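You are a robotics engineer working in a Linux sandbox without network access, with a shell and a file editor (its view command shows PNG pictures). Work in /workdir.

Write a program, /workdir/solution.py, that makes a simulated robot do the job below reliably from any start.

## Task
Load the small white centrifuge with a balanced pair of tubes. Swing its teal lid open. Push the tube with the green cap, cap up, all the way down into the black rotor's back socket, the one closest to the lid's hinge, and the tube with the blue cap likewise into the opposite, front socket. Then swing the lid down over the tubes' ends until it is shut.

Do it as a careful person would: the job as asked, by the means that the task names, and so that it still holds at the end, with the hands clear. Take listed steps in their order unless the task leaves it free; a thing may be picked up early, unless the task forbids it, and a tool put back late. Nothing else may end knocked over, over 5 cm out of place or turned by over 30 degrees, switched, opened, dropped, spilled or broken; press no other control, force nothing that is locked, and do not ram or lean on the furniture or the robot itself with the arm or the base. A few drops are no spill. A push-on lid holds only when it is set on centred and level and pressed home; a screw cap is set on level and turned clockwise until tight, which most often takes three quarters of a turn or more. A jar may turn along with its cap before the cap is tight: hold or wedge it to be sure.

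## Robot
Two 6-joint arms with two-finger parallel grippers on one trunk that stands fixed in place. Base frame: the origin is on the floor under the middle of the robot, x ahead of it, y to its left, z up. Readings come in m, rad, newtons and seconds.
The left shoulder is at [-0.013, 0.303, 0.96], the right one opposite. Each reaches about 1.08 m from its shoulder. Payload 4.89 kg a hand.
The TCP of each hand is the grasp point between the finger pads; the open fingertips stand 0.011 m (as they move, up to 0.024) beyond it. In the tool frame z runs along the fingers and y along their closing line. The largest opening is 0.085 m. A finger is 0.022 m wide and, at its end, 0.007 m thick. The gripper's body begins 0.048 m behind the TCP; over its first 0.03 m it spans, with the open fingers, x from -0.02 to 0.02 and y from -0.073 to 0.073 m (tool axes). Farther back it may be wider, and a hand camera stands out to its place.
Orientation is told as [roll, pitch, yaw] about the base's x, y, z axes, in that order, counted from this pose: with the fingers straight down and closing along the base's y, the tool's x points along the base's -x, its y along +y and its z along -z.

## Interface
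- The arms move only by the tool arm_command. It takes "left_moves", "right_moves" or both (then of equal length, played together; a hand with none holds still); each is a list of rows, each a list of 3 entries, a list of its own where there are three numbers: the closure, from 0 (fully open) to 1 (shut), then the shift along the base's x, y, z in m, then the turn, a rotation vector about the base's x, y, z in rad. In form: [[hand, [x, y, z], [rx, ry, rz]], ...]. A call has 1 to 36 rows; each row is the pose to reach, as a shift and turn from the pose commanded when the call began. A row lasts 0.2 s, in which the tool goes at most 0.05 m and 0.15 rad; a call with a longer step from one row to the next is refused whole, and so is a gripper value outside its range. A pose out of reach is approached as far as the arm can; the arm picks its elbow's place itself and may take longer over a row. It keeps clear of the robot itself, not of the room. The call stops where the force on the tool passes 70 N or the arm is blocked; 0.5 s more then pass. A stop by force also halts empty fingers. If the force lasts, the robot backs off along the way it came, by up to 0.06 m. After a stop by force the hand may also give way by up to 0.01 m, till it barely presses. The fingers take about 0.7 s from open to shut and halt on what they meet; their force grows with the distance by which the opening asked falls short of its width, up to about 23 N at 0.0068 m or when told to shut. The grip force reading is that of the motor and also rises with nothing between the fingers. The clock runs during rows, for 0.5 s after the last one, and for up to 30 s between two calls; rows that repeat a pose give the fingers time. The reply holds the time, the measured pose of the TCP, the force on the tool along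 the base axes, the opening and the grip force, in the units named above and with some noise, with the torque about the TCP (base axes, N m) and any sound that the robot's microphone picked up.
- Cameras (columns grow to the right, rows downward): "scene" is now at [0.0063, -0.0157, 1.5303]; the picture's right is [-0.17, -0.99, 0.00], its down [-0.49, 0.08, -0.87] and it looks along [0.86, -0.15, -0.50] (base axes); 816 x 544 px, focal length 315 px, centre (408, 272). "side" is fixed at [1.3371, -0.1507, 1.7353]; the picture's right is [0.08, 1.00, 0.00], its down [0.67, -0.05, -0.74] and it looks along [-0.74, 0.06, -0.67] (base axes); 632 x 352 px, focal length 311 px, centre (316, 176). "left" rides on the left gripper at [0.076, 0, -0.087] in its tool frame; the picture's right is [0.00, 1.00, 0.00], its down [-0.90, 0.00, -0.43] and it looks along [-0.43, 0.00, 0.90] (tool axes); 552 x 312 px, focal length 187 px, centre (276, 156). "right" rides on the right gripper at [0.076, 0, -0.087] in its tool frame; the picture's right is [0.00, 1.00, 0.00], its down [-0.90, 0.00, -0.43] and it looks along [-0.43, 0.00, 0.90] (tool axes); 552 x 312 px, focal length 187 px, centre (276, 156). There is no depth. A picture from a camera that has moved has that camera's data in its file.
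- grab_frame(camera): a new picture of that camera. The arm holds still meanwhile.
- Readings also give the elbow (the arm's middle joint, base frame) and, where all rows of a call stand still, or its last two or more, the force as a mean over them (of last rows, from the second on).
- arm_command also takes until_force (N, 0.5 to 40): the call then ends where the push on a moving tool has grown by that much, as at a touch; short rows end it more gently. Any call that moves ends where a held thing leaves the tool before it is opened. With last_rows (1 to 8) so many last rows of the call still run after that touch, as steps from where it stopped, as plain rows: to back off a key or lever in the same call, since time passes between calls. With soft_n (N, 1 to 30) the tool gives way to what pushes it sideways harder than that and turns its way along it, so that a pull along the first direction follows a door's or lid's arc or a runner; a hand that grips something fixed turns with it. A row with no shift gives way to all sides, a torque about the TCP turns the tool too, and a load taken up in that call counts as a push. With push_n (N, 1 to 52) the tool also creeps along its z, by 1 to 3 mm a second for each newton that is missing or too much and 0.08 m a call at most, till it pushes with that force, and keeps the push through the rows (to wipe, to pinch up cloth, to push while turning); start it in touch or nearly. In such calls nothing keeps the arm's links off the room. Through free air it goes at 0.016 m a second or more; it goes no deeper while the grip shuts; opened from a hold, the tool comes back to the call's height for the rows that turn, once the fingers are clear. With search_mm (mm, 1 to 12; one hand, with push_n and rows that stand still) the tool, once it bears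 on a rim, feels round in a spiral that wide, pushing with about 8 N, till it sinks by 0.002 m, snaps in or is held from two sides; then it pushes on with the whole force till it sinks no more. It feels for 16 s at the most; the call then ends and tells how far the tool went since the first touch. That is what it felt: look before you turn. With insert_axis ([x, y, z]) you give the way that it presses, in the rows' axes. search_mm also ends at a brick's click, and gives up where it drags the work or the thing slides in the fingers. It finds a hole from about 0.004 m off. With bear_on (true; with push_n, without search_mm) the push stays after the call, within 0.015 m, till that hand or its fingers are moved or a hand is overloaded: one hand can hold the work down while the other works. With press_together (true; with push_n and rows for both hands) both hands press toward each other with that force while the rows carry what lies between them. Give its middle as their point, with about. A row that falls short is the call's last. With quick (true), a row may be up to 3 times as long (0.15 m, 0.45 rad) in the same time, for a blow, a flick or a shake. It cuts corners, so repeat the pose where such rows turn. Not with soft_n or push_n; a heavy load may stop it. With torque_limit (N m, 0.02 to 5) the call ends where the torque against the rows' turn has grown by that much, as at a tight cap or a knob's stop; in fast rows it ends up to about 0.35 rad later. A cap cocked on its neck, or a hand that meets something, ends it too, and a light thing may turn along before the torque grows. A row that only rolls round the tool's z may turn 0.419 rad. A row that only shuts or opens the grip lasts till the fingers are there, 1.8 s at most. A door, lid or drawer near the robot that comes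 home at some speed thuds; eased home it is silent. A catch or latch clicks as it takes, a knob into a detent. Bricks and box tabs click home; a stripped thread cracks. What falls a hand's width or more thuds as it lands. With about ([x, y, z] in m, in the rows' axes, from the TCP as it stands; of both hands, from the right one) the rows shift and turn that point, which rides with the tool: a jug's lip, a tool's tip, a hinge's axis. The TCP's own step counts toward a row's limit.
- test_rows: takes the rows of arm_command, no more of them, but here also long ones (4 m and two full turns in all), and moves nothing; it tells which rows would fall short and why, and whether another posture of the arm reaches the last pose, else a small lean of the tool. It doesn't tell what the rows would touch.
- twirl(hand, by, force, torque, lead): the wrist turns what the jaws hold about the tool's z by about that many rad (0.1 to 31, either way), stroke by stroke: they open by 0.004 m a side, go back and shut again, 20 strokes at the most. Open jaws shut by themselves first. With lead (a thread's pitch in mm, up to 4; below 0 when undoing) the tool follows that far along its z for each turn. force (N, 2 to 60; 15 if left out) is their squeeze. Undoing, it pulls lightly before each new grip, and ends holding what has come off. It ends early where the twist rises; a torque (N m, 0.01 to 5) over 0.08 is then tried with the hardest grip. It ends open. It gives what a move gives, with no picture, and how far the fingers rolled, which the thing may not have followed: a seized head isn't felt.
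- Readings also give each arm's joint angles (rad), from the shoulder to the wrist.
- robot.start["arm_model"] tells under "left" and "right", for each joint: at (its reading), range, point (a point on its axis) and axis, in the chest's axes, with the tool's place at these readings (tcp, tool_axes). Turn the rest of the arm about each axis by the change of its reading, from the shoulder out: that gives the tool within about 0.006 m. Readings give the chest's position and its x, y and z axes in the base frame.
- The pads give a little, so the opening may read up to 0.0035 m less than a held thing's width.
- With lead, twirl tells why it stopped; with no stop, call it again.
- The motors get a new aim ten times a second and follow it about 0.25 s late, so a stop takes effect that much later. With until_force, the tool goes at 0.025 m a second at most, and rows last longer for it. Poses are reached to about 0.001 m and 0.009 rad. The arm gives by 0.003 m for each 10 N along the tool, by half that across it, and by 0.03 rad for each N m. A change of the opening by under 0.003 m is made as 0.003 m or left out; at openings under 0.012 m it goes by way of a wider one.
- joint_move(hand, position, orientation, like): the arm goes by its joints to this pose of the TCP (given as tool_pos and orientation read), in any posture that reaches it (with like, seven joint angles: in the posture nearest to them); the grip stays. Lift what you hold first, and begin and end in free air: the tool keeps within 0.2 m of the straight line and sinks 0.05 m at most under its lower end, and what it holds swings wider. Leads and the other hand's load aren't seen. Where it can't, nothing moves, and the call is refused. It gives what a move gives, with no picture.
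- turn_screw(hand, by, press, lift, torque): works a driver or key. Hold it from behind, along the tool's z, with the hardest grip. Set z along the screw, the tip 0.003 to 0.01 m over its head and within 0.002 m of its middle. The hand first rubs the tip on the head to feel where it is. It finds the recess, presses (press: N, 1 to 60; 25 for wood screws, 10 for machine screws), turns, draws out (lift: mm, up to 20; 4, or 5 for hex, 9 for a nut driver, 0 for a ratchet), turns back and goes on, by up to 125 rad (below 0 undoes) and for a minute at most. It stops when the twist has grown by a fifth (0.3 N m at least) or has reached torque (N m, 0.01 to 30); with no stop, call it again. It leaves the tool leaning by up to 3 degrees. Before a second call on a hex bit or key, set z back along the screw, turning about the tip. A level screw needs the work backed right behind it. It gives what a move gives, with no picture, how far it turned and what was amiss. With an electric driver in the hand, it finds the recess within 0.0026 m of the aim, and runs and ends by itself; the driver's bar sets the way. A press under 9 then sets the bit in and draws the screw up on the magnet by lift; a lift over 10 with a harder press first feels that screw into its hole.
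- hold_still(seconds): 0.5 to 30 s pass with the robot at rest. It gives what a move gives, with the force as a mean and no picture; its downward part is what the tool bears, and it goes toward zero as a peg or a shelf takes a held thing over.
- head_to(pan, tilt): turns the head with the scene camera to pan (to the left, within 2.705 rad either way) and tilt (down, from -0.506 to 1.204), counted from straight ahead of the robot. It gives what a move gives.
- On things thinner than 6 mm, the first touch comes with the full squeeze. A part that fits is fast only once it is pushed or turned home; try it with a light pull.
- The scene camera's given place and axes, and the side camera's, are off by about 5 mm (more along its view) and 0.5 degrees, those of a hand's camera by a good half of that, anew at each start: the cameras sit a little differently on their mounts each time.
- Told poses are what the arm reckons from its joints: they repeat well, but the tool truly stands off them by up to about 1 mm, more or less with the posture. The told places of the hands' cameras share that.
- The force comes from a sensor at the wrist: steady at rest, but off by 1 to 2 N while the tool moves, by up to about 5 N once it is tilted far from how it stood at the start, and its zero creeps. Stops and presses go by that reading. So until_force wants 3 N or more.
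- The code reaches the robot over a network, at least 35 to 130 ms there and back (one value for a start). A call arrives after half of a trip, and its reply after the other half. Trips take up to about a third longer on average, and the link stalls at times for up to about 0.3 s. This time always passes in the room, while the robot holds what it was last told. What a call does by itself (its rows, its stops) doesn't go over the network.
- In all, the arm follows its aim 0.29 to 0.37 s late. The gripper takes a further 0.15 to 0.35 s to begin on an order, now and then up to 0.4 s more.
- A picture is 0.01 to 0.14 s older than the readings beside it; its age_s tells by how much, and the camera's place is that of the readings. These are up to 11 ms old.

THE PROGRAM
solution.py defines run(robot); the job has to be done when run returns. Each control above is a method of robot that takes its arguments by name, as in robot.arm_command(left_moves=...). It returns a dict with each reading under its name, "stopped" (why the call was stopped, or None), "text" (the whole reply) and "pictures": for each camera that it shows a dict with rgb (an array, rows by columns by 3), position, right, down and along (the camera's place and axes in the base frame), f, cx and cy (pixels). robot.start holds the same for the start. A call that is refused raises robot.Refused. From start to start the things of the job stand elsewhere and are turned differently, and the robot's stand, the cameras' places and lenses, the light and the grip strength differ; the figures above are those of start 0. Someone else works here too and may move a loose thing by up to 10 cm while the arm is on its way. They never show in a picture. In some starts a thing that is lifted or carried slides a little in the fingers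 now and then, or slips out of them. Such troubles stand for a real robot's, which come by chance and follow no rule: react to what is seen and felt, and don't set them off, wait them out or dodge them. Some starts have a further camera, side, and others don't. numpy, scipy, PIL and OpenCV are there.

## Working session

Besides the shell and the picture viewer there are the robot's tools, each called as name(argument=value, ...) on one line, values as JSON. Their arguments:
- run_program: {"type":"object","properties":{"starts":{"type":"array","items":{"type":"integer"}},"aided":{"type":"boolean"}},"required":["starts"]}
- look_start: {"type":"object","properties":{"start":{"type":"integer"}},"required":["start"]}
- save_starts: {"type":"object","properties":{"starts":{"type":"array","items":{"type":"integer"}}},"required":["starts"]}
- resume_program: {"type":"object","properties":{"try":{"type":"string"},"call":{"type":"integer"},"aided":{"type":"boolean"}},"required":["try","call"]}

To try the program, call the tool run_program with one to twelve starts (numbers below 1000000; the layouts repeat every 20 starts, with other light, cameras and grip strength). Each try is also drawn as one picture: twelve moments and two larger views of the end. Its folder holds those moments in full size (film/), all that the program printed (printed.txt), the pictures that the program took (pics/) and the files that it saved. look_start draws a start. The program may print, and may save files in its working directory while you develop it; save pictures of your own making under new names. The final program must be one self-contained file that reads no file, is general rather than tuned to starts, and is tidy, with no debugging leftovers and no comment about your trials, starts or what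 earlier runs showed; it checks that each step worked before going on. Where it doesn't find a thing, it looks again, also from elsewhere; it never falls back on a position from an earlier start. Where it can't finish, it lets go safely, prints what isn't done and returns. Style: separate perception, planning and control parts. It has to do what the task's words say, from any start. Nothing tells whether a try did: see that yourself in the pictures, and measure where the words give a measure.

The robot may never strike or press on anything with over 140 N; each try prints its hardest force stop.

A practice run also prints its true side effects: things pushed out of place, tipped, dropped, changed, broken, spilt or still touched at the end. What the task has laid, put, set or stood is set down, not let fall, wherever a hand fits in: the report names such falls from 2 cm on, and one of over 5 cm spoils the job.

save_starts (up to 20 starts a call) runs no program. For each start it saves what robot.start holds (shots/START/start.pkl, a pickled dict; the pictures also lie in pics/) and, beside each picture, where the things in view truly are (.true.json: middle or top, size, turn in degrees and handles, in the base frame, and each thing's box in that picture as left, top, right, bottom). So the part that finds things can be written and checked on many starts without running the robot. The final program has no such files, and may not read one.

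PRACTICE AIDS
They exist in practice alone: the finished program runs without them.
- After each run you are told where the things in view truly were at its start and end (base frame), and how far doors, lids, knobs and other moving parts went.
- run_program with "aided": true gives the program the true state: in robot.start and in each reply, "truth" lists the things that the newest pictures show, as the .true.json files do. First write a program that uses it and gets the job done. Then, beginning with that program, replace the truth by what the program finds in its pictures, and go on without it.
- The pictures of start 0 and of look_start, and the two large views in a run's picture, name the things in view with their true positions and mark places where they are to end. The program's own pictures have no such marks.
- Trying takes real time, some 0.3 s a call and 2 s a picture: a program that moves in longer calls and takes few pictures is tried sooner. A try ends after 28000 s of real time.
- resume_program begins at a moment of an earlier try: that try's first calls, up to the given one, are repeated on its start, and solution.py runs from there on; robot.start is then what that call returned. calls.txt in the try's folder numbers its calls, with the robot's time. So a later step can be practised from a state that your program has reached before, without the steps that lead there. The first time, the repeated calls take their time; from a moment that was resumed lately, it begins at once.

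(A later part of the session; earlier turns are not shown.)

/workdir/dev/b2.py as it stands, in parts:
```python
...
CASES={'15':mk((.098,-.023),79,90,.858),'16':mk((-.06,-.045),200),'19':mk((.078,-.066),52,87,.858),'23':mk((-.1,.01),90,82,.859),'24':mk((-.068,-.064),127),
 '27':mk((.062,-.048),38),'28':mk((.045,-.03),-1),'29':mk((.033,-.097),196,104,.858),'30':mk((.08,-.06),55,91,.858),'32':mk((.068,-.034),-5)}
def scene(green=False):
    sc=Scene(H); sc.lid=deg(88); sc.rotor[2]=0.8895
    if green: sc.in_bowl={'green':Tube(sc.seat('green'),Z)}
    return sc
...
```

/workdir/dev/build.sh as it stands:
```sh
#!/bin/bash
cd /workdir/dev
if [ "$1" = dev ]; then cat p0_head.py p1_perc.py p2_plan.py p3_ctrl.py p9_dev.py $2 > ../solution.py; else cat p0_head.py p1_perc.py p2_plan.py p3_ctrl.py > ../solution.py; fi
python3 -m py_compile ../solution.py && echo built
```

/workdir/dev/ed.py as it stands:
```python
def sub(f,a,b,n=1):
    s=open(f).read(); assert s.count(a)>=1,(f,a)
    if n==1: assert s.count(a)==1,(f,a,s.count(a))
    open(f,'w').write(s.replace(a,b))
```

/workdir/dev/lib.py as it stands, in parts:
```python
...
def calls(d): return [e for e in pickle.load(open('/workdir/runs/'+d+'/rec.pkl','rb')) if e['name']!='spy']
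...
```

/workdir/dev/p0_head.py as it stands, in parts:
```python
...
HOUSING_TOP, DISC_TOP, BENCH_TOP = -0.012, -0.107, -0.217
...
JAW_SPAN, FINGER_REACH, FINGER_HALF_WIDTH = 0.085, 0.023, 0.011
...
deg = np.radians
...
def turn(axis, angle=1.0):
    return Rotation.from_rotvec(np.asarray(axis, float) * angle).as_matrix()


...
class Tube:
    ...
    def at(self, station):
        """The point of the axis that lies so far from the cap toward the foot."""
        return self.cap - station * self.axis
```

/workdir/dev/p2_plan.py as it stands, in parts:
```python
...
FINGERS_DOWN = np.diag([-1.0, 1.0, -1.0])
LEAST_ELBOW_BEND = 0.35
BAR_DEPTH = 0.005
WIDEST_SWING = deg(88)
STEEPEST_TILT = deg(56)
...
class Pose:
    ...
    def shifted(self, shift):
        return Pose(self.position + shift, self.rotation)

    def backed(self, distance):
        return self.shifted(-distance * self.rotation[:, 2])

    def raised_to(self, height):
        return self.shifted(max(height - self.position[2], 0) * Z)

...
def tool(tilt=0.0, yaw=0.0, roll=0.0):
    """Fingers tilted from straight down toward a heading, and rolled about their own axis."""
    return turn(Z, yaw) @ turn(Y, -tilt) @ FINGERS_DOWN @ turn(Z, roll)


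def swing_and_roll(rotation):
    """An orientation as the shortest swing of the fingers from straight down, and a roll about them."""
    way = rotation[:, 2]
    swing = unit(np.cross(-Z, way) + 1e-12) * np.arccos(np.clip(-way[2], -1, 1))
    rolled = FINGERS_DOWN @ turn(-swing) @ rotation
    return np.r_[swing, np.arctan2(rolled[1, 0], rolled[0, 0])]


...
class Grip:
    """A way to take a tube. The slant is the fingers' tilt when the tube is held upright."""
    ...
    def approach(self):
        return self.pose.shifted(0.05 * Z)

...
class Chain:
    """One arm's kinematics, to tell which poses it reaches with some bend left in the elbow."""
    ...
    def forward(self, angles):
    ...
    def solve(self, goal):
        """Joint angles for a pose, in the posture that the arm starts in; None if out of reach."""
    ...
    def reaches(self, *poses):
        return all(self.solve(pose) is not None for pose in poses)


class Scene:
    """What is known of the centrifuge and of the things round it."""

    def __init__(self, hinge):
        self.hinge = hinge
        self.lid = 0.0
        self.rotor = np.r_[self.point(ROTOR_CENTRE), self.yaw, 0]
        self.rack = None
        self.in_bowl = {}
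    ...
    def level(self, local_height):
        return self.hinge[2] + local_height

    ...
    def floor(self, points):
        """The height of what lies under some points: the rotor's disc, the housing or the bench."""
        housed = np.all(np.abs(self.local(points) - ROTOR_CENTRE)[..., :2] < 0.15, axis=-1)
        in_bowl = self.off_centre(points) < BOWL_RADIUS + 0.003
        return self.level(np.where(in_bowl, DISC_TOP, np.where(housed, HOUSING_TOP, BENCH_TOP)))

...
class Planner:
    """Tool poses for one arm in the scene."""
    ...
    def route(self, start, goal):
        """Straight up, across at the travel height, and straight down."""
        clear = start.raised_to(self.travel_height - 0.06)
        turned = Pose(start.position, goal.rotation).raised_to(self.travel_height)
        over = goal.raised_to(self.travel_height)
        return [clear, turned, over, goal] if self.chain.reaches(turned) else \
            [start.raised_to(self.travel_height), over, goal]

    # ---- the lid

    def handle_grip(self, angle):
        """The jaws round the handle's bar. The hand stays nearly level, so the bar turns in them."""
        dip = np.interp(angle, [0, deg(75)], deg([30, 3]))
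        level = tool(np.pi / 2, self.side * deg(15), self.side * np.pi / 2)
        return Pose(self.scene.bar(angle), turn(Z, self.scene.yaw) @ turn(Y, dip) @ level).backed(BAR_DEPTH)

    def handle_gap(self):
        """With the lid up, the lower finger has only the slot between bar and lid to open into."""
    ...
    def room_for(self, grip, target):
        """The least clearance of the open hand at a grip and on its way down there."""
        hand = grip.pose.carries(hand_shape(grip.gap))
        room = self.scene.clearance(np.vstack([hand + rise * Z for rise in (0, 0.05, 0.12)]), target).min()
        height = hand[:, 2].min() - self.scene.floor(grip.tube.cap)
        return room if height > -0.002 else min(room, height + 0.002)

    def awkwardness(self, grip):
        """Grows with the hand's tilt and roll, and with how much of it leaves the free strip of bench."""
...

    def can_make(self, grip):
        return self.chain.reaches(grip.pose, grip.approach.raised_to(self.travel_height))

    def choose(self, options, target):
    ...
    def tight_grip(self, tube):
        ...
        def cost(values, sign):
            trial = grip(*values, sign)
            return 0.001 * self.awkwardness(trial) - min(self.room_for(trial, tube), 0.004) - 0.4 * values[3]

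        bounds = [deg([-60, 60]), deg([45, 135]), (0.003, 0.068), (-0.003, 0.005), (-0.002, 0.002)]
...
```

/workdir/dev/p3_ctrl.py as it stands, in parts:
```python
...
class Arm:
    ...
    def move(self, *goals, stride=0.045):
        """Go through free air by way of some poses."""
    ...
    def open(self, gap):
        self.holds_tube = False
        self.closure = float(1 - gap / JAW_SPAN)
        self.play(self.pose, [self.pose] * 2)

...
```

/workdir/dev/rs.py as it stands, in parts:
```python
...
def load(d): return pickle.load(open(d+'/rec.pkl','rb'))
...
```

```bash
cd /workdir/dev && cat p3_ctrl.py
```

```text
# ======================================================================================
# Control
# ======================================================================================

class Slipped(Exception):
    """The tube has left the jaws."""


class Arm:
    """One arm with its gripper and its camera."""

    def __init__(self, robot, hand):
        self.robot, self.hand = robot, hand
        self.readings = robot.start
        self.camera = Camera(robot.start["pictures"][hand])
        self.closure = float(np.clip(1 - self.gap / JAW_SPAN, 0, 1))
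        self.holds_tube = False

    @property
    def pose(self):
        rotation = Rotation.from_euler("xyz", self.readings[f"{self.hand}_orientation"]).as_matrix()
        return Pose(np.array(self.readings[f"{self.hand}_tool_pos"]), rotation @ FINGERS_DOWN)

    @property
    def force(self):
        return np.array(self.readings[f"{self.hand}_force"])

    @property
    def gap(self):
        return self.readings[f"{self.hand}_gripper_width"]

    def play(self, origin, poses, **options):
        """Send poses as rows that count from an origin. Returns why the arm stopped, or None."""
        for first in range(0, len(poses), 36):
            batch = poses[first:first + 36]
            rows = [[self.closure, (pose.position - origin.position).tolist(),
                     turn_between(origin.rotation, pose.rotation).tolist()] for pose in batch]
            self.readings = self.robot.arm_command(**{f"{self.hand}_moves": rows}, **options)
            if self.holds_tube and self.gap < 1.4 * TUBE_RADIUS:
                self.holds_tube = False
                raise Slipped
            if self.readings["stopped"]:
                return self.readings["stopped"]
            origin = batch[-1]
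        return None

    def steps(self, goals, stride):
        poses = [self.pose]
        for goal in goals:
            poses += way_between(poses[-1], goal, stride)
        return poses[1:] + poses[-1:]

    def move(self, *goals, stride=0.045):
        """Go through free air by way of some poses."""
        for _ in range(2):
            stopped = self.play(self.pose, self.steps(goals, stride))
            miss = np.linalg.norm(self.pose.position - goals[-1].position)
            if miss < 0.01:
                return
            if stopped or miss > 0.05:
                break
            goals = goals[-1:]
        raise Unfinished(f"the {self.hand} arm didn't get where it was sent ({stopped})")

    def feel(self, *goals, force):
        """Go slowly by way of some poses, until something pushes back. Returns whether it did."""
        return bool(self.play(self.pose, self.steps(goals, 0.005), until_force=force))

    def open(self, gap):
        self.holds_tube = False
        self.closure = float(1 - gap / JAW_SPAN)
        self.play(self.pose, [self.pose] * 2)

    def close(self):
        self.open(0)

    def look(self):
        picture = self.robot.grab_frame(camera=self.hand)["pictures"][self.hand]
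        return View(picture, self.camera, self.gap)

    def look_from(self, *goals):
        self.move(*goals)
        return self.look()


class Job:
    """The steps of the job, each with its check."""

    def __init__(self, robot):
        self.robot = robot
        self.head = Camera(robot.start["pictures"]["scene"])
        self.arm = self.scene = self.plan = None
        self.free_spots = []
        self.pushed = set()
        self.is_open = self.is_shut = False

    def do(self):
        self.find_centrifuge()
        self.open_lid()
        self.load_tubes()
        self.shut_lid()
        self.let_go()

    def left_to_do(self):
        steps = [] if self.is_open else ["open the lid"]
        steps += [f"load the {colour} tube" for colour in CAPS if not self.is_loaded(colour)]
        return steps + ([] if self.is_shut else ["shut the lid"])

    def let_go(self):
        """Set down what the hand holds, open it and take it clear."""
        if self.arm is None:
            return
        with suppress(Slipped):
            if self.arm.holds_tube:
                self.arm.feel(self.arm.pose.shifted(-0.35 * Z), force=4)
        self.arm.open(max(self.arm.gap, self.plan.handle_gap() + 0.01 * (self.arm.gap > 0.014)))
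        clear = self.arm.pose.backed(0.04)
        self.arm.feel(clear, force=15)
        self.arm.move(clear.raised_to(self.plan.travel_height + 0.05))

    def head_view(self, pan, tilt):
        self.robot.head_to(pan=float(pan), tilt=float(tilt))
        return View(self.robot.grab_frame(camera="scene")["pictures"]["scene"], self.head)

    def look_round(self, poses):
        views = [self.arm.look_from(*self.plan.route(self.arm.pose, poses[0]))]
        return views + [self.arm.look_from(pose) for pose in poses[1:]]

    # ---- the centrifuge and its lid

    def find_centrifuge(self):
        hinge = spot_lid(View(self.robot.start["pictures"]["scene"], self.head))
        for pan, tilt in ((0, 0.65), (-0.5, 0.65), (0.5, 0.65), (0, 0.9), (0, 0.4)):
            if hinge is None:
                hinge = spot_lid(self.head_view(pan, tilt))
        if hinge is None:
            raise Unfinished("the centrifuge wasn't found")
        worker, idler = ("right", "left") if hinge[1] < 0 else ("left", "right")
        aside = Chain(self.robot.start, idler).points[0] + [0.27, 0, 0.44]
        Arm(self.robot, idler).move(Pose(aside, FINGERS_DOWN))
        self.arm, self.scene = Arm(self.robot, worker), Scene(hinge)
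        self.plan = Planner(Chain(self.robot.start, worker), self.scene)

        for rise in (0, 0.03, 0.06):
            views = [self.arm.look_from(pose.shifted(rise * Z)) for pose in self.plan.handle_lookouts()]
            found = fit_shut_lid(views, hinge)
            if found:
                found.calibrate(self.arm.camera)
                self.scene = self.plan.scene = Scene(found.pose)
                return
        raise Unfinished("the lid's handle wasn't found")

    def holds_bar(self):
        return 0.006 < self.arm.gap < 0.014

    def take_handle(self):
        grip = self.plan.handle_grip(self.scene.lid)
        self.arm.open(self.plan.handle_gap())
        self.arm.move(grip.backed(0.09), grip.backed(0.04))
        self.arm.feel(grip, force=8)
        self.arm.close()
        return self.holds_bar()

    def leave_handle(self):
        self.arm.open(self.plan.handle_gap())
        self.arm.move(self.arm.pose.backed(0.09), stride=0.02)

    def swing_by(self, change):
        """Lead the held handle along a piece of its arc, and give way to any pull across the arc."""
        angle = self.scene.lid
        along = unit(self.scene.bar(angle + 1e-3) - self.scene.bar(angle))
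        across = self.arm.force - along * (self.arm.force @ along)
        give = 0.0002 * max(np.linalg.norm(across) - 4, 0) * unit(across + 1e-9)
        poses = [self.plan.handle_grip(angle + change * share).shifted(give * share)
                 for share in (1 / 3, 2 / 3, 1)]
        stopped = self.arm.play(self.plan.handle_grip(angle), poses)
        self.scene.lid += change
        return not stopped and self.holds_bar()

    def swing_to(self, goal):
        """Swing the held lid, in short pieces near the catch. Returns whether the grip lasted."""
        while abs(goal - self.scene.lid) > 1e-4:
            piece = deg(2.5) if self.scene.lid < deg(7) else deg(7)
            if not self.swing_by(np.clip(goal - self.scene.lid, -piece, piece)):
                return False
        return True

    def press_home(self):
        """Ease the lid down through its catch until it bears on the housing."""
        while self.arm.force[2] < 55 and self.scene.lid > -deg(5):
            if self.plan.angle_at(self.arm.pose) < deg(0.8) and self.arm.force[2] > 10:
                return
            if not self.swing_by(-deg(0.7)):
                return

    def check_lid(self):
        """Look at how far the lid stands open. The hand's own reckoning is kept where the two agree."""
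        scene = self.scene
        scene.lid = max(scene.lid, 0)
        seen = lid_angle([self.arm.look_from(pose) for pose in self.plan.lid_lookouts()], scene.hinge, scene.lid)
        if seen is None:
            self.arm.move(self.plan.gate(self.arm.pose.rotation))
            seen = lid_angle([self.head_view(np.arctan2(*scene.hinge[1::-1]), 0.5)], scene.hinge, scene.lid)
        if seen is None:
            raise Unfinished("the lid can't be seen")
        if abs(seen - scene.lid) > deg(2):
            scene.lid = max(seen, 0)
        return seen

    def open_lid(self):
        goal = self.plan.widest_swing()
        for _ in range(4):
            if self.take_handle():
                self.swing_to(goal)
                self.scene.lid = self.plan.angle_at(self.arm.pose)
            self.leave_handle()
            if self.check_lid() > goal - deg(5):
                self.is_open = True
                self.arm.move(self.plan.gate(self.plan.tilted(deg(30))))
                return
        raise Unfinished("the lid doesn't stay open")

    def shut_lid(self):
        self.arm.move(self.plan.gate(self.arm.pose.rotation), self.plan.gate(self.plan.lid_lookouts()[0].rotation))
        self.check_lid()
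        for _ in range(4):
            if self.take_handle():
                if self.swing_to(min(self.scene.lid, deg(2))):
                    self.press_home()
                self.scene.lid = self.plan.angle_at(self.arm.pose)
            self.leave_handle()
            if self.check_lid() < deg(0.8):
                self.is_shut = True
                return
        raise Unfinished("the lid doesn't shut")

    # ---- finding the rotor and the tubes

    def tube_in(self, views, colour, least_merit, within):
        """The likeliest tube of a colour that some close views show at a place that passes a test."""
        scene = self.scene
        caps = locate_caps(views, colour, scene.level(BENCH_TOP), scene.level(0.09))
        fits = [fit_tube(views, colour, cap, scene.floor(cap)) for cap in caps
                if within(cap) and scene.could_be_cap(cap)]
        fits = [(tube, merit) for tube, merit in fits if merit > least_merit and scene.could_be_cap(tube.cap)]
        return max(fits, key=lambda pair: pair[1])[0] if fits else None

    def inspect_rotor(self):
        """See how the rotor is turned, and which tubes are in or on the housing."""
        scene = self.scene
        self.arm.open(JAW_SPAN)
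        for rise in (0, 0.03, 0.06):
            views = self.look_round(self.plan.rotor_lookouts(rise))
            found = fit_rotor(views, scene.rotor)
            if found:
                found.calibrate(self.arm.camera)
                scene.rotor = found.pose
                tubes = {colour: self.tube_in(views, colour, 0.7, lambda cap: scene.off_centre(cap) < 0.22)
                         for colour in CAPS}
                scene.in_bowl = {colour: tube for colour, tube in tubes.items() if tube}
                return
        raise Unfinished("the rotor's sockets weren't found")

    def search_bench(self, colour):
        """Look over the bench from more and more places, and closely at whatever may be the tube."""
        scene, views, checked = self.scene, [], []
        self.arm.open(JAW_SPAN)
        for pose in self.plan.bench_lookouts():
            views += self.look_round([pose])
            if len(views) < 2:
                continue
            for cap in locate_caps(views, colour, scene.level(BENCH_TOP), scene.level(-0.08)):
                if not scene.could_be_cap(cap) or scene.off_centre(cap) < BOWL_RADIUS:
                    continue
                if any(np.linalg.norm(cap - old) < 0.015 for old in checked):
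                    continue
                checked.append(cap)
                close = self.look_round(self.plan.close_lookouts(cap))
                tube = self.tube_in(close, colour, 1.0, lambda point: np.linalg.norm(point - cap) < 0.13)
                if tube:
                    scene.rack = fit_rack(views[-1:] + close, scene.level(BENCH_TOP))
                    grid = scene.bench_grid()
                    room = free_room(views, grid)
                    self.free_spots = grid.reshape(-1, 3)[np.argsort(-room.ravel())[:400:20]]
                    return tube
        return None

    # ---- handling the tubes

    def pick(self, grip, colour):
        """Take a tube, after a last look from close by. Returns the grip as made, or None."""
        arm = self.arm
        arm.open(grip.gap)
        arm.move(*self.plan.route(arm.pose, grip.approach.raised_to(self.scene.floor(grip.tube.cap) + 0.14)))
        if not arm.feel(grip.approach, force=8) and self.is_still_there(grip.tube, colour):
            arm.feel(grip.pose, force=5 if grip.tube.upright else 10)
            if np.linalg.norm(arm.pose.position - grip.pose.position) < 0.007:
                arm.close()
                arm.holds_tube = abs(arm.gap - 0.02) < 0.005
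                if arm.holds_tube:
                    return Grip(grip.tube, arm.pose, grip.gap, grip.slant)
        self.release(grip)
        return None

    def is_still_there(self, tube, colour):
        """Someone may have moved a tube on the bench since it was seen."""
        if colour in self.scene.in_bowl:
            return True
        seen, support = refit_tube([self.arm.look()], colour, tube, hold_height=True)
        return support > 0.3 and np.linalg.norm(seen.cap - tube.cap) < 0.006

    def release(self, grip):
        self.arm.open(grip.gap)
        self.arm.move(self.arm.pose.shifted(0.05 * Z), stride=0.012)
        self.arm.move(self.arm.pose.raised_to(self.plan.travel_height - 0.06))

    def insert(self, grip, colour):
        """Carry the held tube over and lower it into its socket, trying round about if it meets the rim."""
        arm, scene = self.arm, self.scene
        seated = grip.moved(scene.seat(colour), 0, scene.yaw).pose
        above = (SOCKET_DEPTH + 0.02) * Z
        arm.move(*self.plan.route(arm.pose, seated.shifted(above)))
        for offset in np.vstack([np.zeros(3), 0.004 * level_ring(4), 0.008 * level_ring(6)]):
            aim = seated.shifted(offset)
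            if offset.any():
                arm.move(arm.pose.shifted(0.01 * Z), aim.raised_to(arm.pose.position[2] + 0.01), stride=0.01)
            arm.feel(aim.shifted(-0.012 * Z), force=6)
            if arm.pose.position[2] - seated.position[2] < SOCKET_DEPTH - 0.012:
                return True
        return False

    def push_home(self, colour):
        """Push the held tube to the bottom of its socket, and turn the rotor back if it has spun."""
        arm, scene = self.arm, self.scene
        arm.feel(arm.pose.shifted(-0.04 * Z), force=15)
        self.pushed.add(colour)
        if abs(scene.rotor[3] - scene.yaw) > deg(8):
            start = arm.pose.shifted(0.002 * Z)
            arm.feel(*(start.shifted(scene.seat(colour, spin) - scene.seat(colour))
                       for spin in np.linspace(scene.rotor[3], scene.yaw, 6)), force=8)

    def set_down(self, grip):
        """Put the held tube on a free spot of the bench."""
        arm = self.arm
        goal = next(filter(None, (self.plan.put_down(grip, spot) for spot in self.free_spots)), None)
        if goal is None:
            raise Unfinished("there is no room on the bench to set a tube down")
        arm.move(*self.plan.route(arm.pose, goal.pose.shifted(0.04 * Z)))
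        arm.feel(goal.pose.shifted(-0.015 * Z), force=4)
        return goal

    def advance(self, tube, colour):
        """Bring a tube one step on: into its socket, or from a fall toward standing upright."""
        in_socket = self.scene.in_socket(colour, SOCKET_DEPTH)
        tilt = self.plan.socket_tilt(colour)
        grip = self.plan.grip_for(tube, tilt)
        if grip is None:
            raise Unfinished(f"the {colour} tube lies where the hand can't take it")
        grip = self.pick(grip, colour)
        if grip is None:
            return
        if in_socket or (tube.upright and grip.slant == tilt and self.insert(grip, colour)):
            self.push_home(colour)
        else:
            grip = self.set_down(grip)
        self.release(grip)

    def is_loaded(self, colour):
        return colour in self.pushed and self.scene.in_socket(colour, 0.004)

    def load_tubes(self):
        """Look at the rotor and take the next step, until it shows both tubes pushed home."""
        for _ in range(16):
            self.inspect_rotor()
            colour = next((colour for colour in CAPS if not self.is_loaded(colour)), None)
            if colour is None:
                return
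            self.pushed.discard(colour)
            tube = self.scene.in_bowl.get(colour) or self.search_bench(colour)
            if tube:
                with suppress(Slipped):
                    self.advance(tube, colour)
        raise Unfinished("a tube wasn't found, or doesn't stay in its socket")


def run(robot):
    job = Job(robot)
    try:
        job.do()
    except (Unfinished, robot.Refused) as trouble:
        with suppress(Unfinished, robot.Refused):
            job.let_go()
        print(f"Stopped: {trouble}. Not done: {', '.join(job.left_to_do()) or 'nothing'}.")
```

```bash
cd /workdir/dev && cat b3.py b2.py b1.py lib.py p9_dev.py x_drop.py mkres.py ev.py; ls ..; ls ../runs 2>/dev/null | tail -5
```

```text
from b2 import *
import time
st=calls('012_start27')[0]['reply']
for k,t in CASES.items():
    sc=scene(k=='28'); pl=Planner(Chain(st,'right'),sc); t0=time.time(); g=pl.grip_for(t,deg(18))
    if g is None: print(k,None); continue
    R=g.pose.rotation; tip=g.pose.carries(np.array([[x,0,FINGER_REACH] for x in(-.007,.007)])); n=unit(R[:,2]-t.axis*(R[:,2]@t.axis))
    print(k,'%.1fs'%(time.time()-t0),'slant %.0f gap %.3f room %.4f bite %.4f slope %.0f'%(np.degrees(g.slant),g.gap,pl.room_for(g,t),((tip-t.cap)@n).max(),np.degrees(np.arcsin(R[2,1]))),'station %.3f'%((t.cap-tip.mean(0))@t.axis),np.degrees(swing_and_roll(R)).round(),pl.put_down(g,np.array([.55,-.05,.741])) is not None)
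from lib import *
H=np.array([1.045,-0.15,0.958,0,0])
C=np.array([0.88,-0.15,0])
def mk(mid,yaw,tilt=90,z=0.861):
    ax=np.array([np.cos(deg(yaw))*np.sin(deg(tilt)),np.sin(deg(yaw))*np.sin(deg(tilt)),np.cos(deg(tilt))]); return Tube(C+[*mid,z]+0.0355*ax,ax)
CASES={'15':mk((.098,-.023),79,90,.858),'16':mk((-.06,-.045),200),'19':mk((.078,-.066),52,87,.858),'23':mk((-.1,.01),90,82,.859),'24':mk((-.068,-.064),127),
 '27':mk((.062,-.048),38),'28':mk((.045,-.03),-1),'29':mk((.033,-.097),196,104,.858),'30':mk((.08,-.06),55,91,.858),'32':mk((.068,-.034),-5)}
def scene(green=False):
    sc=Scene(H); sc.lid=deg(88); sc.rotor[2]=0.8895
    if green: sc.in_bowl={'green':Tube(sc.seat('green'),Z)}
    return sc
def best_grip(sc,t,gap=0.028,depth=0.003,n=400,it=6,seed=0):
    rng=np.random.default_rng(seed); hs=hand_shape(gap); best=(-1,None)
    lo=np.array([-50,-45,-0.004,-0.002]); hi=np.array([50,45,0.074,0.002])
    side=unit(np.cross(Z,t.axis)); up=np.cross(t.axis,side)
    for flip in (1,-1):
        P=rng.uniform(lo,hi,(n*3,4))
        for k in range(it):
            Rm=Rotation.from_rotvec(deg(P[:,:1])*t.axis)*Rotation.from_rotvec(deg(P[:,1:2])*side)
            R=Rm.as_matrix()@np.column_stack([np.cross(flip*side,-up),flip*side,-up])
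            s=np.abs(np.sin(deg(P[:,1]))); c=np.cos(deg(P[:,1]))
            back=FINGER_REACH-(depth+0.004*s-0.011*s)/c
            pos=t.cap-P[:,2:3]*t.axis-back[:,None]*R[:,:,2]+P[:,3:]*R[:,:,1]
            pts=np.einsum('nij,pj->npi',R,hs)+pos[:,None]
            cl=sc.clearance(pts,t); onD=sc.off_centre(pts)<0.095
            cl=np.minimum(cl,np.where(onD,pts[...,2]-0.851,1)).min(1)
            o=np.argsort(-cl)[:20]
            if cl[o[0]]>best[0]: best=(cl[o[0]],P[o[0]],flip)
            P=np.clip(P[o].repeat(n//20,0)+rng.normal(size=(n//20*20,4))*(hi-lo)*0.06*0.65**k,lo,hi)
    return best
if __name__=='__main__':
    for k,t in CASES.items():
        sc=scene(k=='28'); print(k,*['| %.4f %s'%best_grip(sc,t,g,d)[:2] for g,d in ((0.028,0.003),(0.028,-0.001))])
from lib import *
import glob,os
def bowl_cases():
    out=[]
    for d in [os.path.basename(d) for d in sorted(glob.glob('../runs/008_*')+glob.glob('../runs/012_*'))]:
        rec=calls(d); seen=[]
        for n,e in enumerate(rec):
            if e['name']!='grab_frame': continue
            tr=e['reply'].get('truth',[]); rot=[t for t in tr if t['name']=='centrifuge rotor']
            for t in tr:
                if 'tube' in t['name'] and t['tilt']>20 and t['centre'][0]>0.75 and rot: last=(t,rot[0])
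                else: continue
                if not any(np.linalg.norm(np.array(t['centre'])-s)<0.004 for s in seen):
                    seen.append(np.array(t['centre'])); out.append((d,t,rot[0]))
    return out
if __name__=='__main__':
    for d,t,r in bowl_cases(): c=np.array(t['centre'])-[*r['centre'][:2],0]; print(d,c,'r %.3f'%np.hypot(*c[:2]),t['tilt'],t['yaw'],r.get('value'))
import pickle,numpy as np,cv2,sys
np.set_printoptions(precision=4,suppress=True,linewidth=200)
exec(open('/workdir/dev/p0_head.py').read()+open('/workdir/dev/p1_perc.py').read()+open('/workdir/dev/p2_plan.py').read())
def calls(d): return [e for e in pickle.load(open('/workdir/runs/'+d+'/rec.pkl','rb')) if e['name']!='spy']
def spies(d,fn): return [e for e in pickle.load(open('/workdir/runs/'+d+'/rec.pkl','rb')) if e['name']=='spy' and e['fn']==fn]
def view_of(rec,n,mount=None):
    e=rec[n]; c=e['kw']['camera']
    gap=None
    if c!='scene':
        k=n
        while c+'_gripper_width' not in rec[k]['reply']: k-=1
        gap=rec[k]['reply'][c+'_gripper_width']
    if mount is None: mount=Camera(rec[0]["reply"]["pictures"][c])
    return View(e['reply']['pictures'][c],mount,gap)
def draw(view,polys,sc=2,col=(255,0,255),im=None):
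    if im is None: im=cv2.resize(np.clip(view.rgb,0,255).astype(np.uint8),None,fx=sc,fy=sc,interpolation=cv2.INTER_CUBIC)
    for p in polys:
        p=np.asarray(p,float); px=(view.project(p)+0.5)*sc-0.5
        for q,d in zip(px,view.depth(p)):
            if d>0.02 and abs(q).max()<1e4: cv2.circle(im,(int(round(q[0])),int(round(q[1]))),0,col,1)
    return im
def save(ims,cols,f='/tmp/m.png'):
    while len(ims)%cols: ims.append(np.zeros_like(ims[0]))
    cv2.imwrite(f,np.vstack([np.hstack(ims[i:i+cols]) for i in range(0,len(ims),cols)])[...,::-1])


# ---- development wrapper
import pickle as _pickle, inspect as _inspect, time as _time
_real_run = run
class _Proxy:
    def __init__(s, robot):
        s._r = robot; s.Refused = robot.Refused; s.rec = []; s.last = robot.start
        s.start = {k: v for k, v in robot.start.items() if k != "truth"}
        s.rec.append(dict(name="start", stack=[], kw={}, reply=robot.start))
    def __getattr__(s, name):
        f = getattr(s._r, name)
        def call(**kw):
            st = [fr.function for fr in _inspect.stack(0)[1:]]
            st = st[:st.index("run")] if "run" in st else st
            if _HOOK: _HOOK(s, name, kw, st)
            r = f(**kw); s.last = r
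            s.rec.append(dict(name=name, stack=st[::-1], kw=kw, reply=r))
            return {k: v for k, v in r.items() if k != "truth"}
        return call
_HOOK = None
_P = None
def _plain(r):
    if isinstance(r, tuple): return tuple(map(_plain, r))
    return {k: _plain(v) for k, v in vars(r).items()} if hasattr(r, "__dict__") else r
def _spym(cls, name):
    f = getattr(cls, name)
    def g(*a, **k):
        t = _time.process_time(); r = f(*a, **k)
        _P.rec.append(dict(name="spy", fn=name, args=[], out=_plain(r), dt=_time.process_time() - t))
        return r
    setattr(cls, name, g)
for _n in ("grip_for", "put_down", "nudge_for"):
    if hasattr(Planner, _n): _spym(Planner, _n)
def _spy(name):
    f = globals()[name]
    def g(*a, **k):
        t = _time.process_time(); r = f(*a, **k)
        if name == "refit_tube" and not k.get("hold_height"): return r
        _P.rec.append(dict(name="spy", fn=name, args=[x for x in a if isinstance(x, (str, np.ndarray, float))], out=_plain(r), dt=_time.process_time() - t))
        return r
    globals()[name] = g
for _n in [n for n in ("spot_lid", "fit_shut_lid", "lid_angle", "fit_rotor", "fit_tube", "fit_rack", "refit_tube") if n in globals()]: _spy(_n)
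def run(robot):
    global _P
    _P = _Proxy(robot)
    try:
        _real_run(_P)
    finally:
        _pickle.dump(_P.rec, open("rec.pkl", "wb"))

_DROP = dict(done=False, n=0)
_ZONE = (-0.27, 0.0)
def _hook(p, name, kw, st):
    if name != "arm_command" or st[:3] != ["play", "move", "insert"] or _DROP["done"]: return
    key = next(k for k in kw if k.endswith("_moves")); rows = kw[key]; hand = key[:-6]
    if len(rows) < 12: return
    rng = np.random.default_rng(int(p.start["pictures"]["scene"]["f"] * 1000) + _SEED)
    which = int(rng.random() < 0.4)
    _DROP["n"] += 1
    if _DROP["n"] <= which: return
    hinge = [e for e in p.rec if e.get("fn") == "fit_shut_lid"][-1]["out"]["pose"]
    at = next(e["reply"] for e in p.rec[::-1] if "reply" in e and hand + "_tool_pos" in e["reply"])[hand + "_tool_pos"]
    xs = np.array([at[0] + r[1][0] - hinge[0] for r in rows]); zs = np.array([at[2] + r[1][2] for r in rows])
    ok = np.flatnonzero((xs > _ZONE[0]) & (xs < _ZONE[1]) & (zs > 1.045))
    k = max(int(rng.choice(ok)) - int(rng.integers(0, 2)), 1)
    rows = rows + [list(rows[-1]) for _ in range(10)]
    kw[key] = [[0.62 if k <= i < k + 3 else 1.0, r[1], r[2]] for i, r in enumerate(rows)][max(0, 0):k + 9][:36]
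    _DROP["done"] = True
    print("DROP", which, k, round(xs[k], 3))
_HOOK = _hook
_SEED = 1
import sys,pickle,base64,zlib
from lib import *
d,n=sys.argv[1],int(sys.argv[2])
full=pickle.load(open('/workdir/runs/'+d+'/rec.pkl','rb')); k=-1; upto=[]
for e in full:
    k+=e['name']!='spy'
    if k>n: break
    upto.append(e)
sp=lambda fn:[e['out'] for e in upto if e.get('fn')==fn and e['out'] is not None]
st={k:v for k,v in full[0]['reply'].items() if k not in('truth','text')}
st['pictures']={c:dict(rgb=np.asarray(p['rgb'])[::4,::4].copy()) for c,p in st['pictures'].items()}
hand=[e['kw']['camera'] for e in upto if e['name']=='grab_frame'][-1]
D=dict(start=st,hinge=sp('fit_shut_lid')[-1]['pose'],lid=(sp('lid_angle') or [deg(86)])[-1],rotor=sp('fit_rotor')[-1],hand=hand,pushed=any('push_home' in e.get('stack',[]) for e in upto))
open('x_res.py','w').write('''
import base64 as _b, zlib as _z
_D = _pickle.loads(_z.decompress(_b.b64decode(%r)))
_init = _Proxy.__init__
def _pinit(s, robot):
    _init(s, robot); s.start = {**_D["start"], **{k: v for k, v in s.start.items() if k not in ("pictures", "arm_model")}}
    s.rec[0]["reply"] = s.start
    s.rec.append(dict(name="spy", fn="fit_shut_lid", args=[], out=dict(pose=_D["hinge"]), dt=0))
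_Proxy.__init__ = _pinit
def _do(self):
    self.arm, self.scene = Arm(self.robot, _D["hand"]), Scene(_D["hinge"])
    self.plan = Planner(Chain(self.robot.start, _D["hand"]), self.scene)
    self.scene.lid, self.scene.rotor = _D["lid"], _D["rotor"]["pose"]
    self.arm.camera.error, self.arm.camera.certainty = _D["rotor"]["mount_error"], _D["rotor"]["mount_certainty"]
    self.is_open = True
    if _D["pushed"]: self.pushed.add("green")
    self.free_spots = [self.scene.point([x, y, BENCH_TOP]) for x, y in ((-0.47, 0.14), (-0.5, 0.13))]
    self.load_tubes()
Job.do = _do
'''%base64.b64encode(zlib.compress(pickle.dumps(D))))
import sys,glob,pickle,numpy as np
from rs import short
np.set_printoptions(precision=3,suppress=True,linewidth=200)
# compact event summary
for d in sorted(sum([glob.glob('/workdir/runs/'+a+'*') for a in sys.argv[1:]],[])):
    rec=pickle.load(open(d+'/rec.pkl','rb')); n=0; out=[]; last=None
    for e in rec[1:]:
        if e['name']=='spy':
            if e['fn']=='fit_tube': out.append('%s%s%s(%.1f)'%(e['args'][0][0],e['out'][0]['cap'],'' if e['out'][0]['axis'][2]>.999 else np.round(e['out'][0]['axis'],2),e['out'][1]))
            if e['fn']=='grip_for': out.append('grip:%s'%(e['out'] and '%.0f'%np.degrees(e['out']['slant'])))
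            if e['fn']=='lid_angle': out.append('lid:%s'%(e['out'] and '%.1f'%np.degrees(e['out'])))
            continue
        n+=1; st=e['stack']; ph=next((s for s in ('search_bench','inspect_rotor','pick','insert','push_home','set_down','nudge','shut_lid','open_lid') if s in st),None)
        if ph and ph!=last: out.append('\n   %d %s'%(n,ph) if ph in('inspect_rotor','shut_lid') else '%d %s'%(n,ph)); last=ph
        s=e['reply'].get('stopped')
        if s and 'force on the tool changed' not in s: out.append('!!%d %s'%(n,s[:70]))
    print(d[-12:],' '.join(out))
__pycache__
dev
pics
runs
shots
solution.py
start0
012_start29
012_start30
012_start31
012_start32
012_start33
```

```bash
cd /workdir/dev && cat > b4.py <<'E'
from b2 import *
import time
st=calls('012_start27')[0]['reply']
def tight(pl,tube):
    def grip(about, slant, station, bite, aside, sign):
        rotation = tube.frame @ tool(slant, about, np.pi * (sign < 0))
        depth = FINGER_REACH - (bite - 0.007 * abs(np.cos(slant))) / np.sin(slant)
        pose = Pose(tube.at(station) + aside * rotation[:, 1], rotation).backed(depth)
        return Grip(tube, pose, 0.028, sign * slant)
    def cost(values, sign):
        trial = grip(*values, sign)
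        return 0.001 * pl.awkwardness(trial) - min(pl.room_for(trial, tube), 0.004) - 0.4 * values[3]
    bounds = [deg([-60, 60]), deg([45, 135]), (0.003, 0.068), (-0.003, 0.005), (-0.002, 0.002)]
    for sign in (1,-1):
        r=differential_evolution(cost, bounds, (sign,), maxiter=30, popsize=12, polish=False)
        g=grip(*r.x,sign)
        print('   ',sign,'%.4f'%r.fun,np.degrees(r.x[:2]).round(),r.x[2:],'room %.4f awk %.2f'%(pl.room_for(g,tube),pl.awkwardness(g)),pl.chain.reaches(g.pose),pl.can_make(g),np.degrees(swing_and_roll(g.pose.rotation)).round())
for k,t in CASES.items():
    sc=scene(k=='28'); pl=Planner(Chain(st,'right'),sc); print(k,t.cap-C,t.axis); tight(pl,t)
E
python3 b4.py
```

```text
15 [0.1048 0.0118 0.858 ] [0.1908 0.9816 0.    ]
    1 0.0018 [-27.  80.] [ 0.055  -0.0005  0.0015] room -0.0013 awk 0.28 True True [-15. -24.   0. -77.]
    -1 0.0020 [-31. 100.] [ 0.0454 -0.0022 -0.0002] room -0.0007 awk 0.34 True True [  4. -32.   0.  98.]
16 [-0.0934 -0.0571  0.861 ] [-0.9397 -0.342   0.    ]
    1 0.0021 [-17. 123.] [ 0.0171  0.0037 -0.0017] room -0.0031 awk 0.46 False False [  3.  37.   0. 155.]
    -1 -0.0041 [ 12. 103.] [0.0086 0.0048 0.0017] room 0.0023 awk 0.12 True True [-16.   8.   0. -19.]
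19 [ 0.0998 -0.0381  0.8599] [0.6148 0.7869 0.0523]
    1 0.0011 [-30.  80.] [ 0.0364 -0.0012 -0.0001] room -0.0004 awk 0.24 True False [-24. -18.   0. -48.]
    -1 0.0015 [-30.  94.] [ 0.0315 -0.0017  0.0001] room -0.0004 awk 0.38 True True [-13. -28.   0. 128.]
23 [-0.1     0.0452  0.8639] [0.     0.9903 0.1392]
    1 0.0017 [34. 78.] [ 0.0205  0.0006 -0.002 ] room -0.0015 awk 0.34 False False [ -6.  33.   0. -96.]
    -1 0.0028 [31. 87.] [ 0.0158 -0.0028  0.002 ] room -0.0013 awk 0.32 False False [ 4. 31.  0. 87.]
24 [-0.0894 -0.0356  0.861 ] [-0.6018  0.7986  0.    ]
    1 -0.0023 [25. 91.] [ 0.0323  0.0014 -0.0001] room 0.0021 awk 0.35 True False [ -14.   20.    0. -127.]
    -1 -0.0026 [25. 90.] [0.0335 0.0007 0.0003] room 0.0025 awk 0.22 True False [-15.  20.   0.  53.]
27 [ 0.09   -0.0261  0.861 ] [0.788  0.6157 0.    ]
    1 -0.0048 [-16.  90.] [ 0.0467  0.0046 -0.0018] room 0.0031 awk 0.15 True False [-13.  -9.   0. -38.]
    -1 -0.0046 [-15.  92.] [0.0443 0.005  0.0008] room 0.0029 awk 0.33 True False [-10. -11.   0. 142.]
28 [ 0.0805 -0.0306  0.861 ] [ 0.9998 -0.0175  0.    ]
    1 -0.0031 [-14.  92.] [0.0494 0.005  0.0019] room 0.0012 awk 0.07 True False [-14.  -2.   0.   1.]
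    -1 0.0975 [-17.  94.] [ 0.0493  0.0042 -0.0011] room 0.0008 awk 100.00 True False [ -17.   -4.    0. -180.]
29 [-0.0001 -0.1065  0.8494] [-0.9327 -0.2674 -0.2419]
    1 0.0209 [-34. 106.] [ 0.0247  0.0048 -0.0019] room -0.0224 awk 0.48 False False [ 30.  13.   0. 155.]
    -1 0.0010 [ 32. 111.] [0.0383 0.0009 0.0015] room -0.0012 awk 0.17 False False [-31.   0.   0.  -6.]
30 [ 0.1004 -0.0309  0.8574] [ 0.5735  0.819  -0.0175]
    1 0.0006 [-25.  87.] [ 0.0376 -0.0025  0.0019] room 0.0006 awk 0.23 True False [-18. -18.   0. -54.]
    -1 0.0008 [-29.  91.] [ 0.0402 -0.0004  0.0006] room -0.0003 awk 0.37 True True [-16. -23.   0. 124.]
32 [ 0.1034 -0.0371  0.861 ] [ 0.9962 -0.0872  0.    ]
    1 -0.0013 [-16. 100.] [0.0082 0.0029 0.002 ] room 0.0003 awk 0.10 False False [-16.  -9.   0.   4.]
    -1 0.1020 [ 15. 116.] [0.0584 0.0012 0.0016] room -0.0024 awk 100.00 True True [  11.  -28.    0. -172.]
```

```bash
cd /workdir/dev && cat > b5.py <<'E'
from b2 import *
st=calls('012_start27')[0]['reply']
c=Chain(st,'right'); print(c.points,c.axes,c.tool.position,c.low,c.high,c.rest,sep='\n')
for p,t,y,r in [((.9,-.15,.88),15,0,0),((.9,-.15,.88),15,40,90),((.8,-.15,1.05),0,0,0),((.95,-.15,1.05),20,0,0),((.95,-.15,1.05),30,-30,0)]:
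    P=Pose(np.array(p),tool(deg(t),deg(y),deg(r))); a=c.solve(P)
    if a is None: print(p,None); continue
    _,pts,_=c.forward(a); print(p,a,[(P.rotation.T@(q-P.position)).round(3) for q in pts[3:]],np.linalg.norm(pts[3:]-pts[0],axis=1))
E
python3 b5.py; python3 ev.py 010_start8 011_start8 | cut -c1-400
```

```text
[[ 0.0598 -0.4201  0.96  ]
 [ 0.0323 -0.2849  0.96  ]
 [-0.0133 -0.4279  1.3787]
 [ 0.2391 -0.3765  1.6742]
 [ 0.2138 -0.252   1.6742]
 [ 0.3117 -0.2321  1.5741]]
[[ 0.      0.      1.    ]
 [-0.1996  0.9799  0.    ]
 [-0.1996  0.9799  0.    ]
 [ 0.1996 -0.9799  0.    ]
 [-0.9799 -0.1996  0.0004]
 [-0.0003 -0.0007 -1.    ]]
[ 0.3117 -0.2322  1.4321]
[-2.9171 -1.6081  0.35   -1.1019 -2.9171 -3.0043]
[2.9171 1.9048 2.8123 4.7148 2.9171 3.0043]
[ 0.2014 -0.173   0.8898  0.7165  1.5713  0.2026]
(0.9, -0.15, 0.88) [0.1713 0.9392 0.9498 2.1473 1.6147 0.1651] [array([ 0.078, -0.142, -0.236]), array([ 0.099, -0.016, -0.242]), array([ 0.   , -0.   , -0.142])] [0.7268 0.739  0.8494]
(0.9, -0.15, 0.88) [0.1197 0.9385 0.9413 2.1006 1.4286 1.0077] [array([-0.053, -0.152, -0.26 ]), array([ 0.053, -0.085, -0.242]), array([ 0.   , -0.   , -0.142])] [0.7284 0.7406 0.8505]
(0.8, -0.15, 1.05) [0.1795 0.7339 0.795  1.529  1.5707 0.179 ] [array([ 0.076, -0.143, -0.242]), array([ 0.098, -0.018, -0.242]), array([ 0.   , -0.   , -0.142])] [0.7535 0.7653 0.8212]
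(0.95, -0.15, 1.05) [0.1653 1.0035 0.4258 1.7742 1.6268 0.155 ] [array([ 0.079, -0.141, -0.235]), array([ 0.099, -0.015, -0.242]), array([ 0.   , -0.   , -0.142])] [0.7987 0.8098 0.9116]
(0.95, -0.15, 1.05) [0.241  1.0031 0.4846 1.8828 1.9239 0.6927] [array([ 0.001, -0.156, -0.198]), array([ 0.077, -0.064, -0.242]), array([ 0.   , -0.   , -0.142])] [0.7932 0.8045 0.9083]
s/010_start8 8 open_lid lid:88.5 
   34 inspect_rotor 41 search_bench g[ 0.471 -0.142  0.823](1.8) grip:15 52 pick 58 insert 60 push_home 
   64 inspect_rotor g[ 0.942 -0.2    0.928](1.7) 71 search_bench b[ 0.471 -0.022  0.823](1.6) grip:15 82 pick 88 insert !!88 stopped in row 24 (right hand): the held thing left the tool; the comm 
   89 inspect_rotor g[ 0.942 -0.2    0.928](1.6) 96 search_bench b[ 0.564 -0.13   0.751][ 1.   -0.06  0.  ](1.8) grip:70 107 pick 113 set_down !!114 stopped in row 4 (right hand): the held thing left the tool; the comma 
   115 inspect_rotor g[ 0.942 -0.2    0.928](1.7) 122 search_bench b[ 0.525 -0.252  0.751][0.48 0.87 0.  ](1.8) grip:55 133 pick 139 set_down 
   144 inspect_rotor g[ 0.943 -0.2    0.928](1.7) 151 search_bench b[ 0.408 -0.247  0.818](1.8) grip:15 162 pick 168 insert 170 push_home 
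   174 inspect_rotor g[ 0.943 -0.2    0.928](1.7) b[ 0.819 -0.202  0.928](1.7) 
   181 shut_lid lid:88.8 lid:-0.6
```

```bash
cd /workdir/dev && cat > b6.py <<'E'
from b2 import *
st=calls('012_start27')[0]['reply']
c=Chain(st,'right'); rng=np.random.default_rng(0)
out=[]
for i in range(400):
    P=Pose(np.array([rng.uniform(.75,1.0),rng.uniform(-.3,0.05),rng.uniform(.88,.95)]),turn(np.r_[rng.uniform(-.6,.6,2),0])@tool(0,0,rng.uniform(-2.5,2.5)))
    w=P.backed(0.24).position
    out.append((np.linalg.norm(w-c.points[:2].mean(0)),np.linalg.norm(w-c.points[0]),np.linalg.norm(w-c.points[1]),c.reaches(P)))
o=np.array(out)
for k in range(3): print(k,np.sort(o[o[:,3]==1,k])[-5:],np.sort(o[o[:,3]==0,k])[:8])
import glob
for f in sorted(glob.glob('../shots/*/start.pkl'))[:6]:
    s=pickle.load(open(f,'rb')); print(Chain(s,'right').points[:2].round(3).tolist(),Chain(s,'left').points[:2].round(3).tolist())
E
python3 b6.py; cat ed.py
```

```text
0 [0.905  0.9054 0.9066 0.9128 0.9222] [0.8874 0.8903 0.8961 0.897  0.8982 0.8998 0.9014 0.9015]
1 [0.9077 0.9088 0.9088 0.9113 0.9142] [0.8937 0.9032 0.9071 0.9099 0.9099 0.9112 0.9121 0.9134]
2 [0.9066 0.9073 0.9132 0.9165 0.938 ] [0.8826 0.8831 0.8859 0.8861 0.8865 0.8865 0.8884 0.8893]
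[[0.06, -0.42, 0.96], [0.02, -0.288, 0.96]] [[0.06, 0.42, 0.96], [-0.013, 0.303, 0.96]]
[[0.06, -0.42, 0.96], [0.013, -0.29, 0.96]] [[0.06, 0.42, 0.96], [-0.004, 0.298, 0.96]]
[[0.06, -0.42, 0.96], [0.025, -0.286, 0.96]] [[0.06, 0.42, 0.96], [0.006, 0.293, 0.96]]
[[0.06, -0.42, 0.96], [0.062, -0.282, 0.96]] [[0.06, 0.42, 0.96], [-0.01, 0.301, 0.96]]
[[0.06, -0.42, 0.96], [0.005, -0.294, 0.96]] [[0.06, 0.42, 0.96], [-0.005, 0.298, 0.96]]
[[0.06, -0.42, 0.96], [0.024, -0.287, 0.96]] [[0.06, 0.42, 0.96], [-0.016, 0.305, 0.96]]
def sub(f,a,b,n=1):
    s=open(f).read(); assert s.count(a)>=1,(f,a)
    if n==1: assert s.count(a)==1,(f,a,s.count(a))
    open(f,'w').write(s.replace(a,b))
```

```bash
cd /workdir/dev && cat > /tmp/e.py <<'E'
from ed import sub
f='p2_plan.py'
sub(f,"LEAST_ELBOW_BEND = 0.35\n","LEAST_ELBOW_BEND = 0.35\nWRIST_OFFSET, WRIST_REACH = 0.24, 0.895\n")
sub(f,'''        return all(self.solve(pose) is not None for pose in poses)
''','''        return all(self.solve(pose) is not None for pose in poses)

    def overreach(self, pose):
        """A quick estimate of how far a pose is out of reach."""
        return max(np.linalg.norm(pose.backed(WRIST_OFFSET).position - self.points[0]) - WRIST_REACH, 0)

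    def eased(self, pose):
        """A pose with the fingers tilted ahead as far as it takes to bring it within reach."""
        trials = (Pose(pose.position, turn(Y, -tilt) @ pose.rotation) for tilt in deg(np.arange(0, 45, 4)))
        return next(filter(self.reaches, trials), pose)
''')
sub(f,'''        clear = start.raised_to(self.travel_height - 0.06)
        turned = Pose(start.position, goal.rotation).raised_to(self.travel_height)
        over = goal.raised_to(self.travel_height)
        return [clear, turned, over, goal] if self.chain.reaches(turned) else \\
            [start.raised_to(self.travel_height), over, goal]
''','''        turned = Pose(start.position, goal.rotation)
        raised = [self.chain.eased(pose.raised_to(self.travel_height)) for pose in (turned, goal)]
        return [*self.way_out(start), *raised, goal]

    def way_out(self, start):
        """Up from among the things, until the fingertips are above the housing."""
        clear = self.scene.level(HOUSING_TOP) + 0.048
        first = start.raised_to(min(start.position[2] + 0.05, clear))
        return [first, self.chain.eased(start.raised_to(clear))]
''')
sub(f,'''    def can_make(self, grip):
        return self.chain.reaches(grip.pose, grip.approach.raised_to(self.travel_height))
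''','''    def can_make(self, grip):
        return self.chain.reaches(grip.pose, grip.approach)
''')
sub(f,'''            return 0.001 * self.awkwardness(trial) - min(self.room_for(trial, tube), 0.004) - 0.4 * values[3]
''','''            trouble = 0.001 * self.awkwardness(trial) + self.chain.overreach(trial.approach)
            return trouble - min(self.room_for(trial, tube), 0.004) - 0.4 * values[3]
''')
f='p3_ctrl.py'
sub(f,'''        arm.move(*self.plan.route(arm.pose, grip.approach.raised_to(self.scene.floor(grip.tube.cap) + 0.14)))
''','''        over = self.plan.chain.eased(grip.approach.raised_to(self.scene.floor(grip.tube.cap) + 0.14))
        arm.move(*self.plan.route(arm.pose, over))
''')
sub(f,'''        self.arm.move(self.arm.pose.shifted(0.05 * Z), stride=0.012)
        self.arm.move(self.arm.pose.raised_to(self.plan.travel_height - 0.06))
''','''        self.arm.move(self.arm.pose.shifted(0.05 * Z), stride=0.012)
''')
E
python3 /tmp/e.py 2>&1 || PYTHONPATH=. python3 /tmp/e.py; python3 b3.py
```

```text
Traceback (most recent call last):
  File "/tmp/e.py", line 1, in <module>
    from ed import sub
ModuleNotFoundError: No module named 'ed'
15 3.7s slant 81 gap 0.028 room -0.0015 bite -0.0002 slope -27 station 0.054 [-14. -24.   0. -77.] True
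16 3.5s slant -102 gap 0.028 room 0.0024 bite 0.0047 slope -12 station 0.008 [-15.   8.   0. -19.] True
19 3.7s slant 80 gap 0.028 room -0.0005 bite -0.0010 slope -29 station 0.036 [-24. -18.   0. -49.] True
23 None
24 3.5s slant 87 gap 0.028 room 0.0016 bite 0.0027 slope 24 station 0.025 [ -17.   17.    0. -128.] True
27 3.4s slant 91 gap 0.028 room 0.0031 bite 0.0048 slope -15 station 0.045 [-11. -11.   0. -38.] True
28 2.9s slant 97 gap 0.028 room 0.0004 bite 0.0048 slope -12 station 0.048 [-12.  -7.   0.   0.] True
29 3.2s slant -99 gap 0.028 room -0.0025 bite 0.0024 slope -27 station 0.040 [-26. -12.   0. -10.] True
30 3.5s slant 90 gap 0.028 room 0.0008 bite -0.0030 slope -25 station 0.032 [-15. -21.   0. -55.] True
32 2.3s slant 113 gap 0.028 room -0.0007 bite 0.0041 slope -2 station 0.005 [ -4. -22.   0.   5.] True
```

```bash
cd /workdir/dev && cat > /tmp/e.py <<'E'
from ed import sub
f='p2_plan.py'
s=open(f).read()
a=s.index("        turned = Pose(start.position, goal.rotation)\n"); b=s.index("    # ---- the lid\n")
s=s[:a]+'''        top = self.travel_height
        poses = [start.raised_to(min(start.position[2] + 0.05, top - 0.06)), start.raised_to(top - 0.06),
                 Pose(start.position, goal.rotation).raised_to(top), goal.raised_to(top)]
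        return [*map(self.chain.eased, poses), goal]

'''+s[b:]
open(f,'w').write(s)
E
PYTHONPATH=. python3 /tmp/e.py; python3 mkres.py 012_start30 58 && ./build.sh dev x_res.py
```

```text
built
```

resume_program(try="012_start30", call=58, aided=true)

```text
start 30: the program ran to its end; ended at 661 s after 196 calls; force stops 0; side effects: none; picture: runs/017_start30/film.png
truly, at the start (base frame, m): centrifuge lid middle [0.885, -0.1, 0.957], turned to -0.0 degrees (shut 0.0, open 95.0); suspension tube middle [0.47, -0.073, 0.787], turned 180.0 degrees; suspension tube middle [0.47, 0.047, 0.787], turned 180.0 degrees
truly, at the end (base frame, m): centrifuge lid middle [1.043, -0.1, 1.117], turned to 89.3 degrees (shut 0.0, open 95.0); suspension tube middle [0.96, -0.16, 0.858], turned -35.0 degrees; centrifuge back socket top [0.942, -0.101, 0.85], turned -90.0 degrees; suspension tube middle [0.47, 0.047, 0.787], turned 180.0 degrees; centrifuge front socket top [0.818, -0.1, 0.85], turned -90.0 degrees; centrifuge rotor middle [0.88, -0.1, 0.851], turned to -0.1 degrees (shut 0.0, open 360.0); centrifuge timer dial middle [0.677, -0.17, 0.826], turned to 0.0 degrees (shut 0.0, open 120.0); centrifuge start key middle [0.664, -0.04, 0.802], slid to -0.0 (shut 0.0, open 0.003)
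truly, parts that move: centrifuge lid turns from 0 (shut) to 95 (open) degrees: -0 at the start, -0 to 89.3 on the way, 89.3 at the end; centrifuge timer dial turns from 0 (shut) to 120 (open) degrees: 0 at the start, 0 to 0 on the way, 0 at the end; centrifuge start key slides from 0 (shut) to 3 (open) mm: -0 at the start, -0 to -0 on the way, -0 at the end; planetary mill timer dial turns from 0 (shut) to 120 (open) degrees: 0 at the start, 0 to 0 on the way, 0 at the end; milling pedestal second drawer slides from 0 (shut) to 330 (open) mm: 0 at the start, 0 to 0 on the way, 0 at the end; centrifuge rotor turns from 0 (shut) to 360 (open) degrees: -0.1 at the start, -0.1 to -0.1 on the way, -0.1 at the end
Stopped: a tube wasn't found, or doesn't stay in its socket. Not done: load the green tube, load the blue tube, shut the lid.
```

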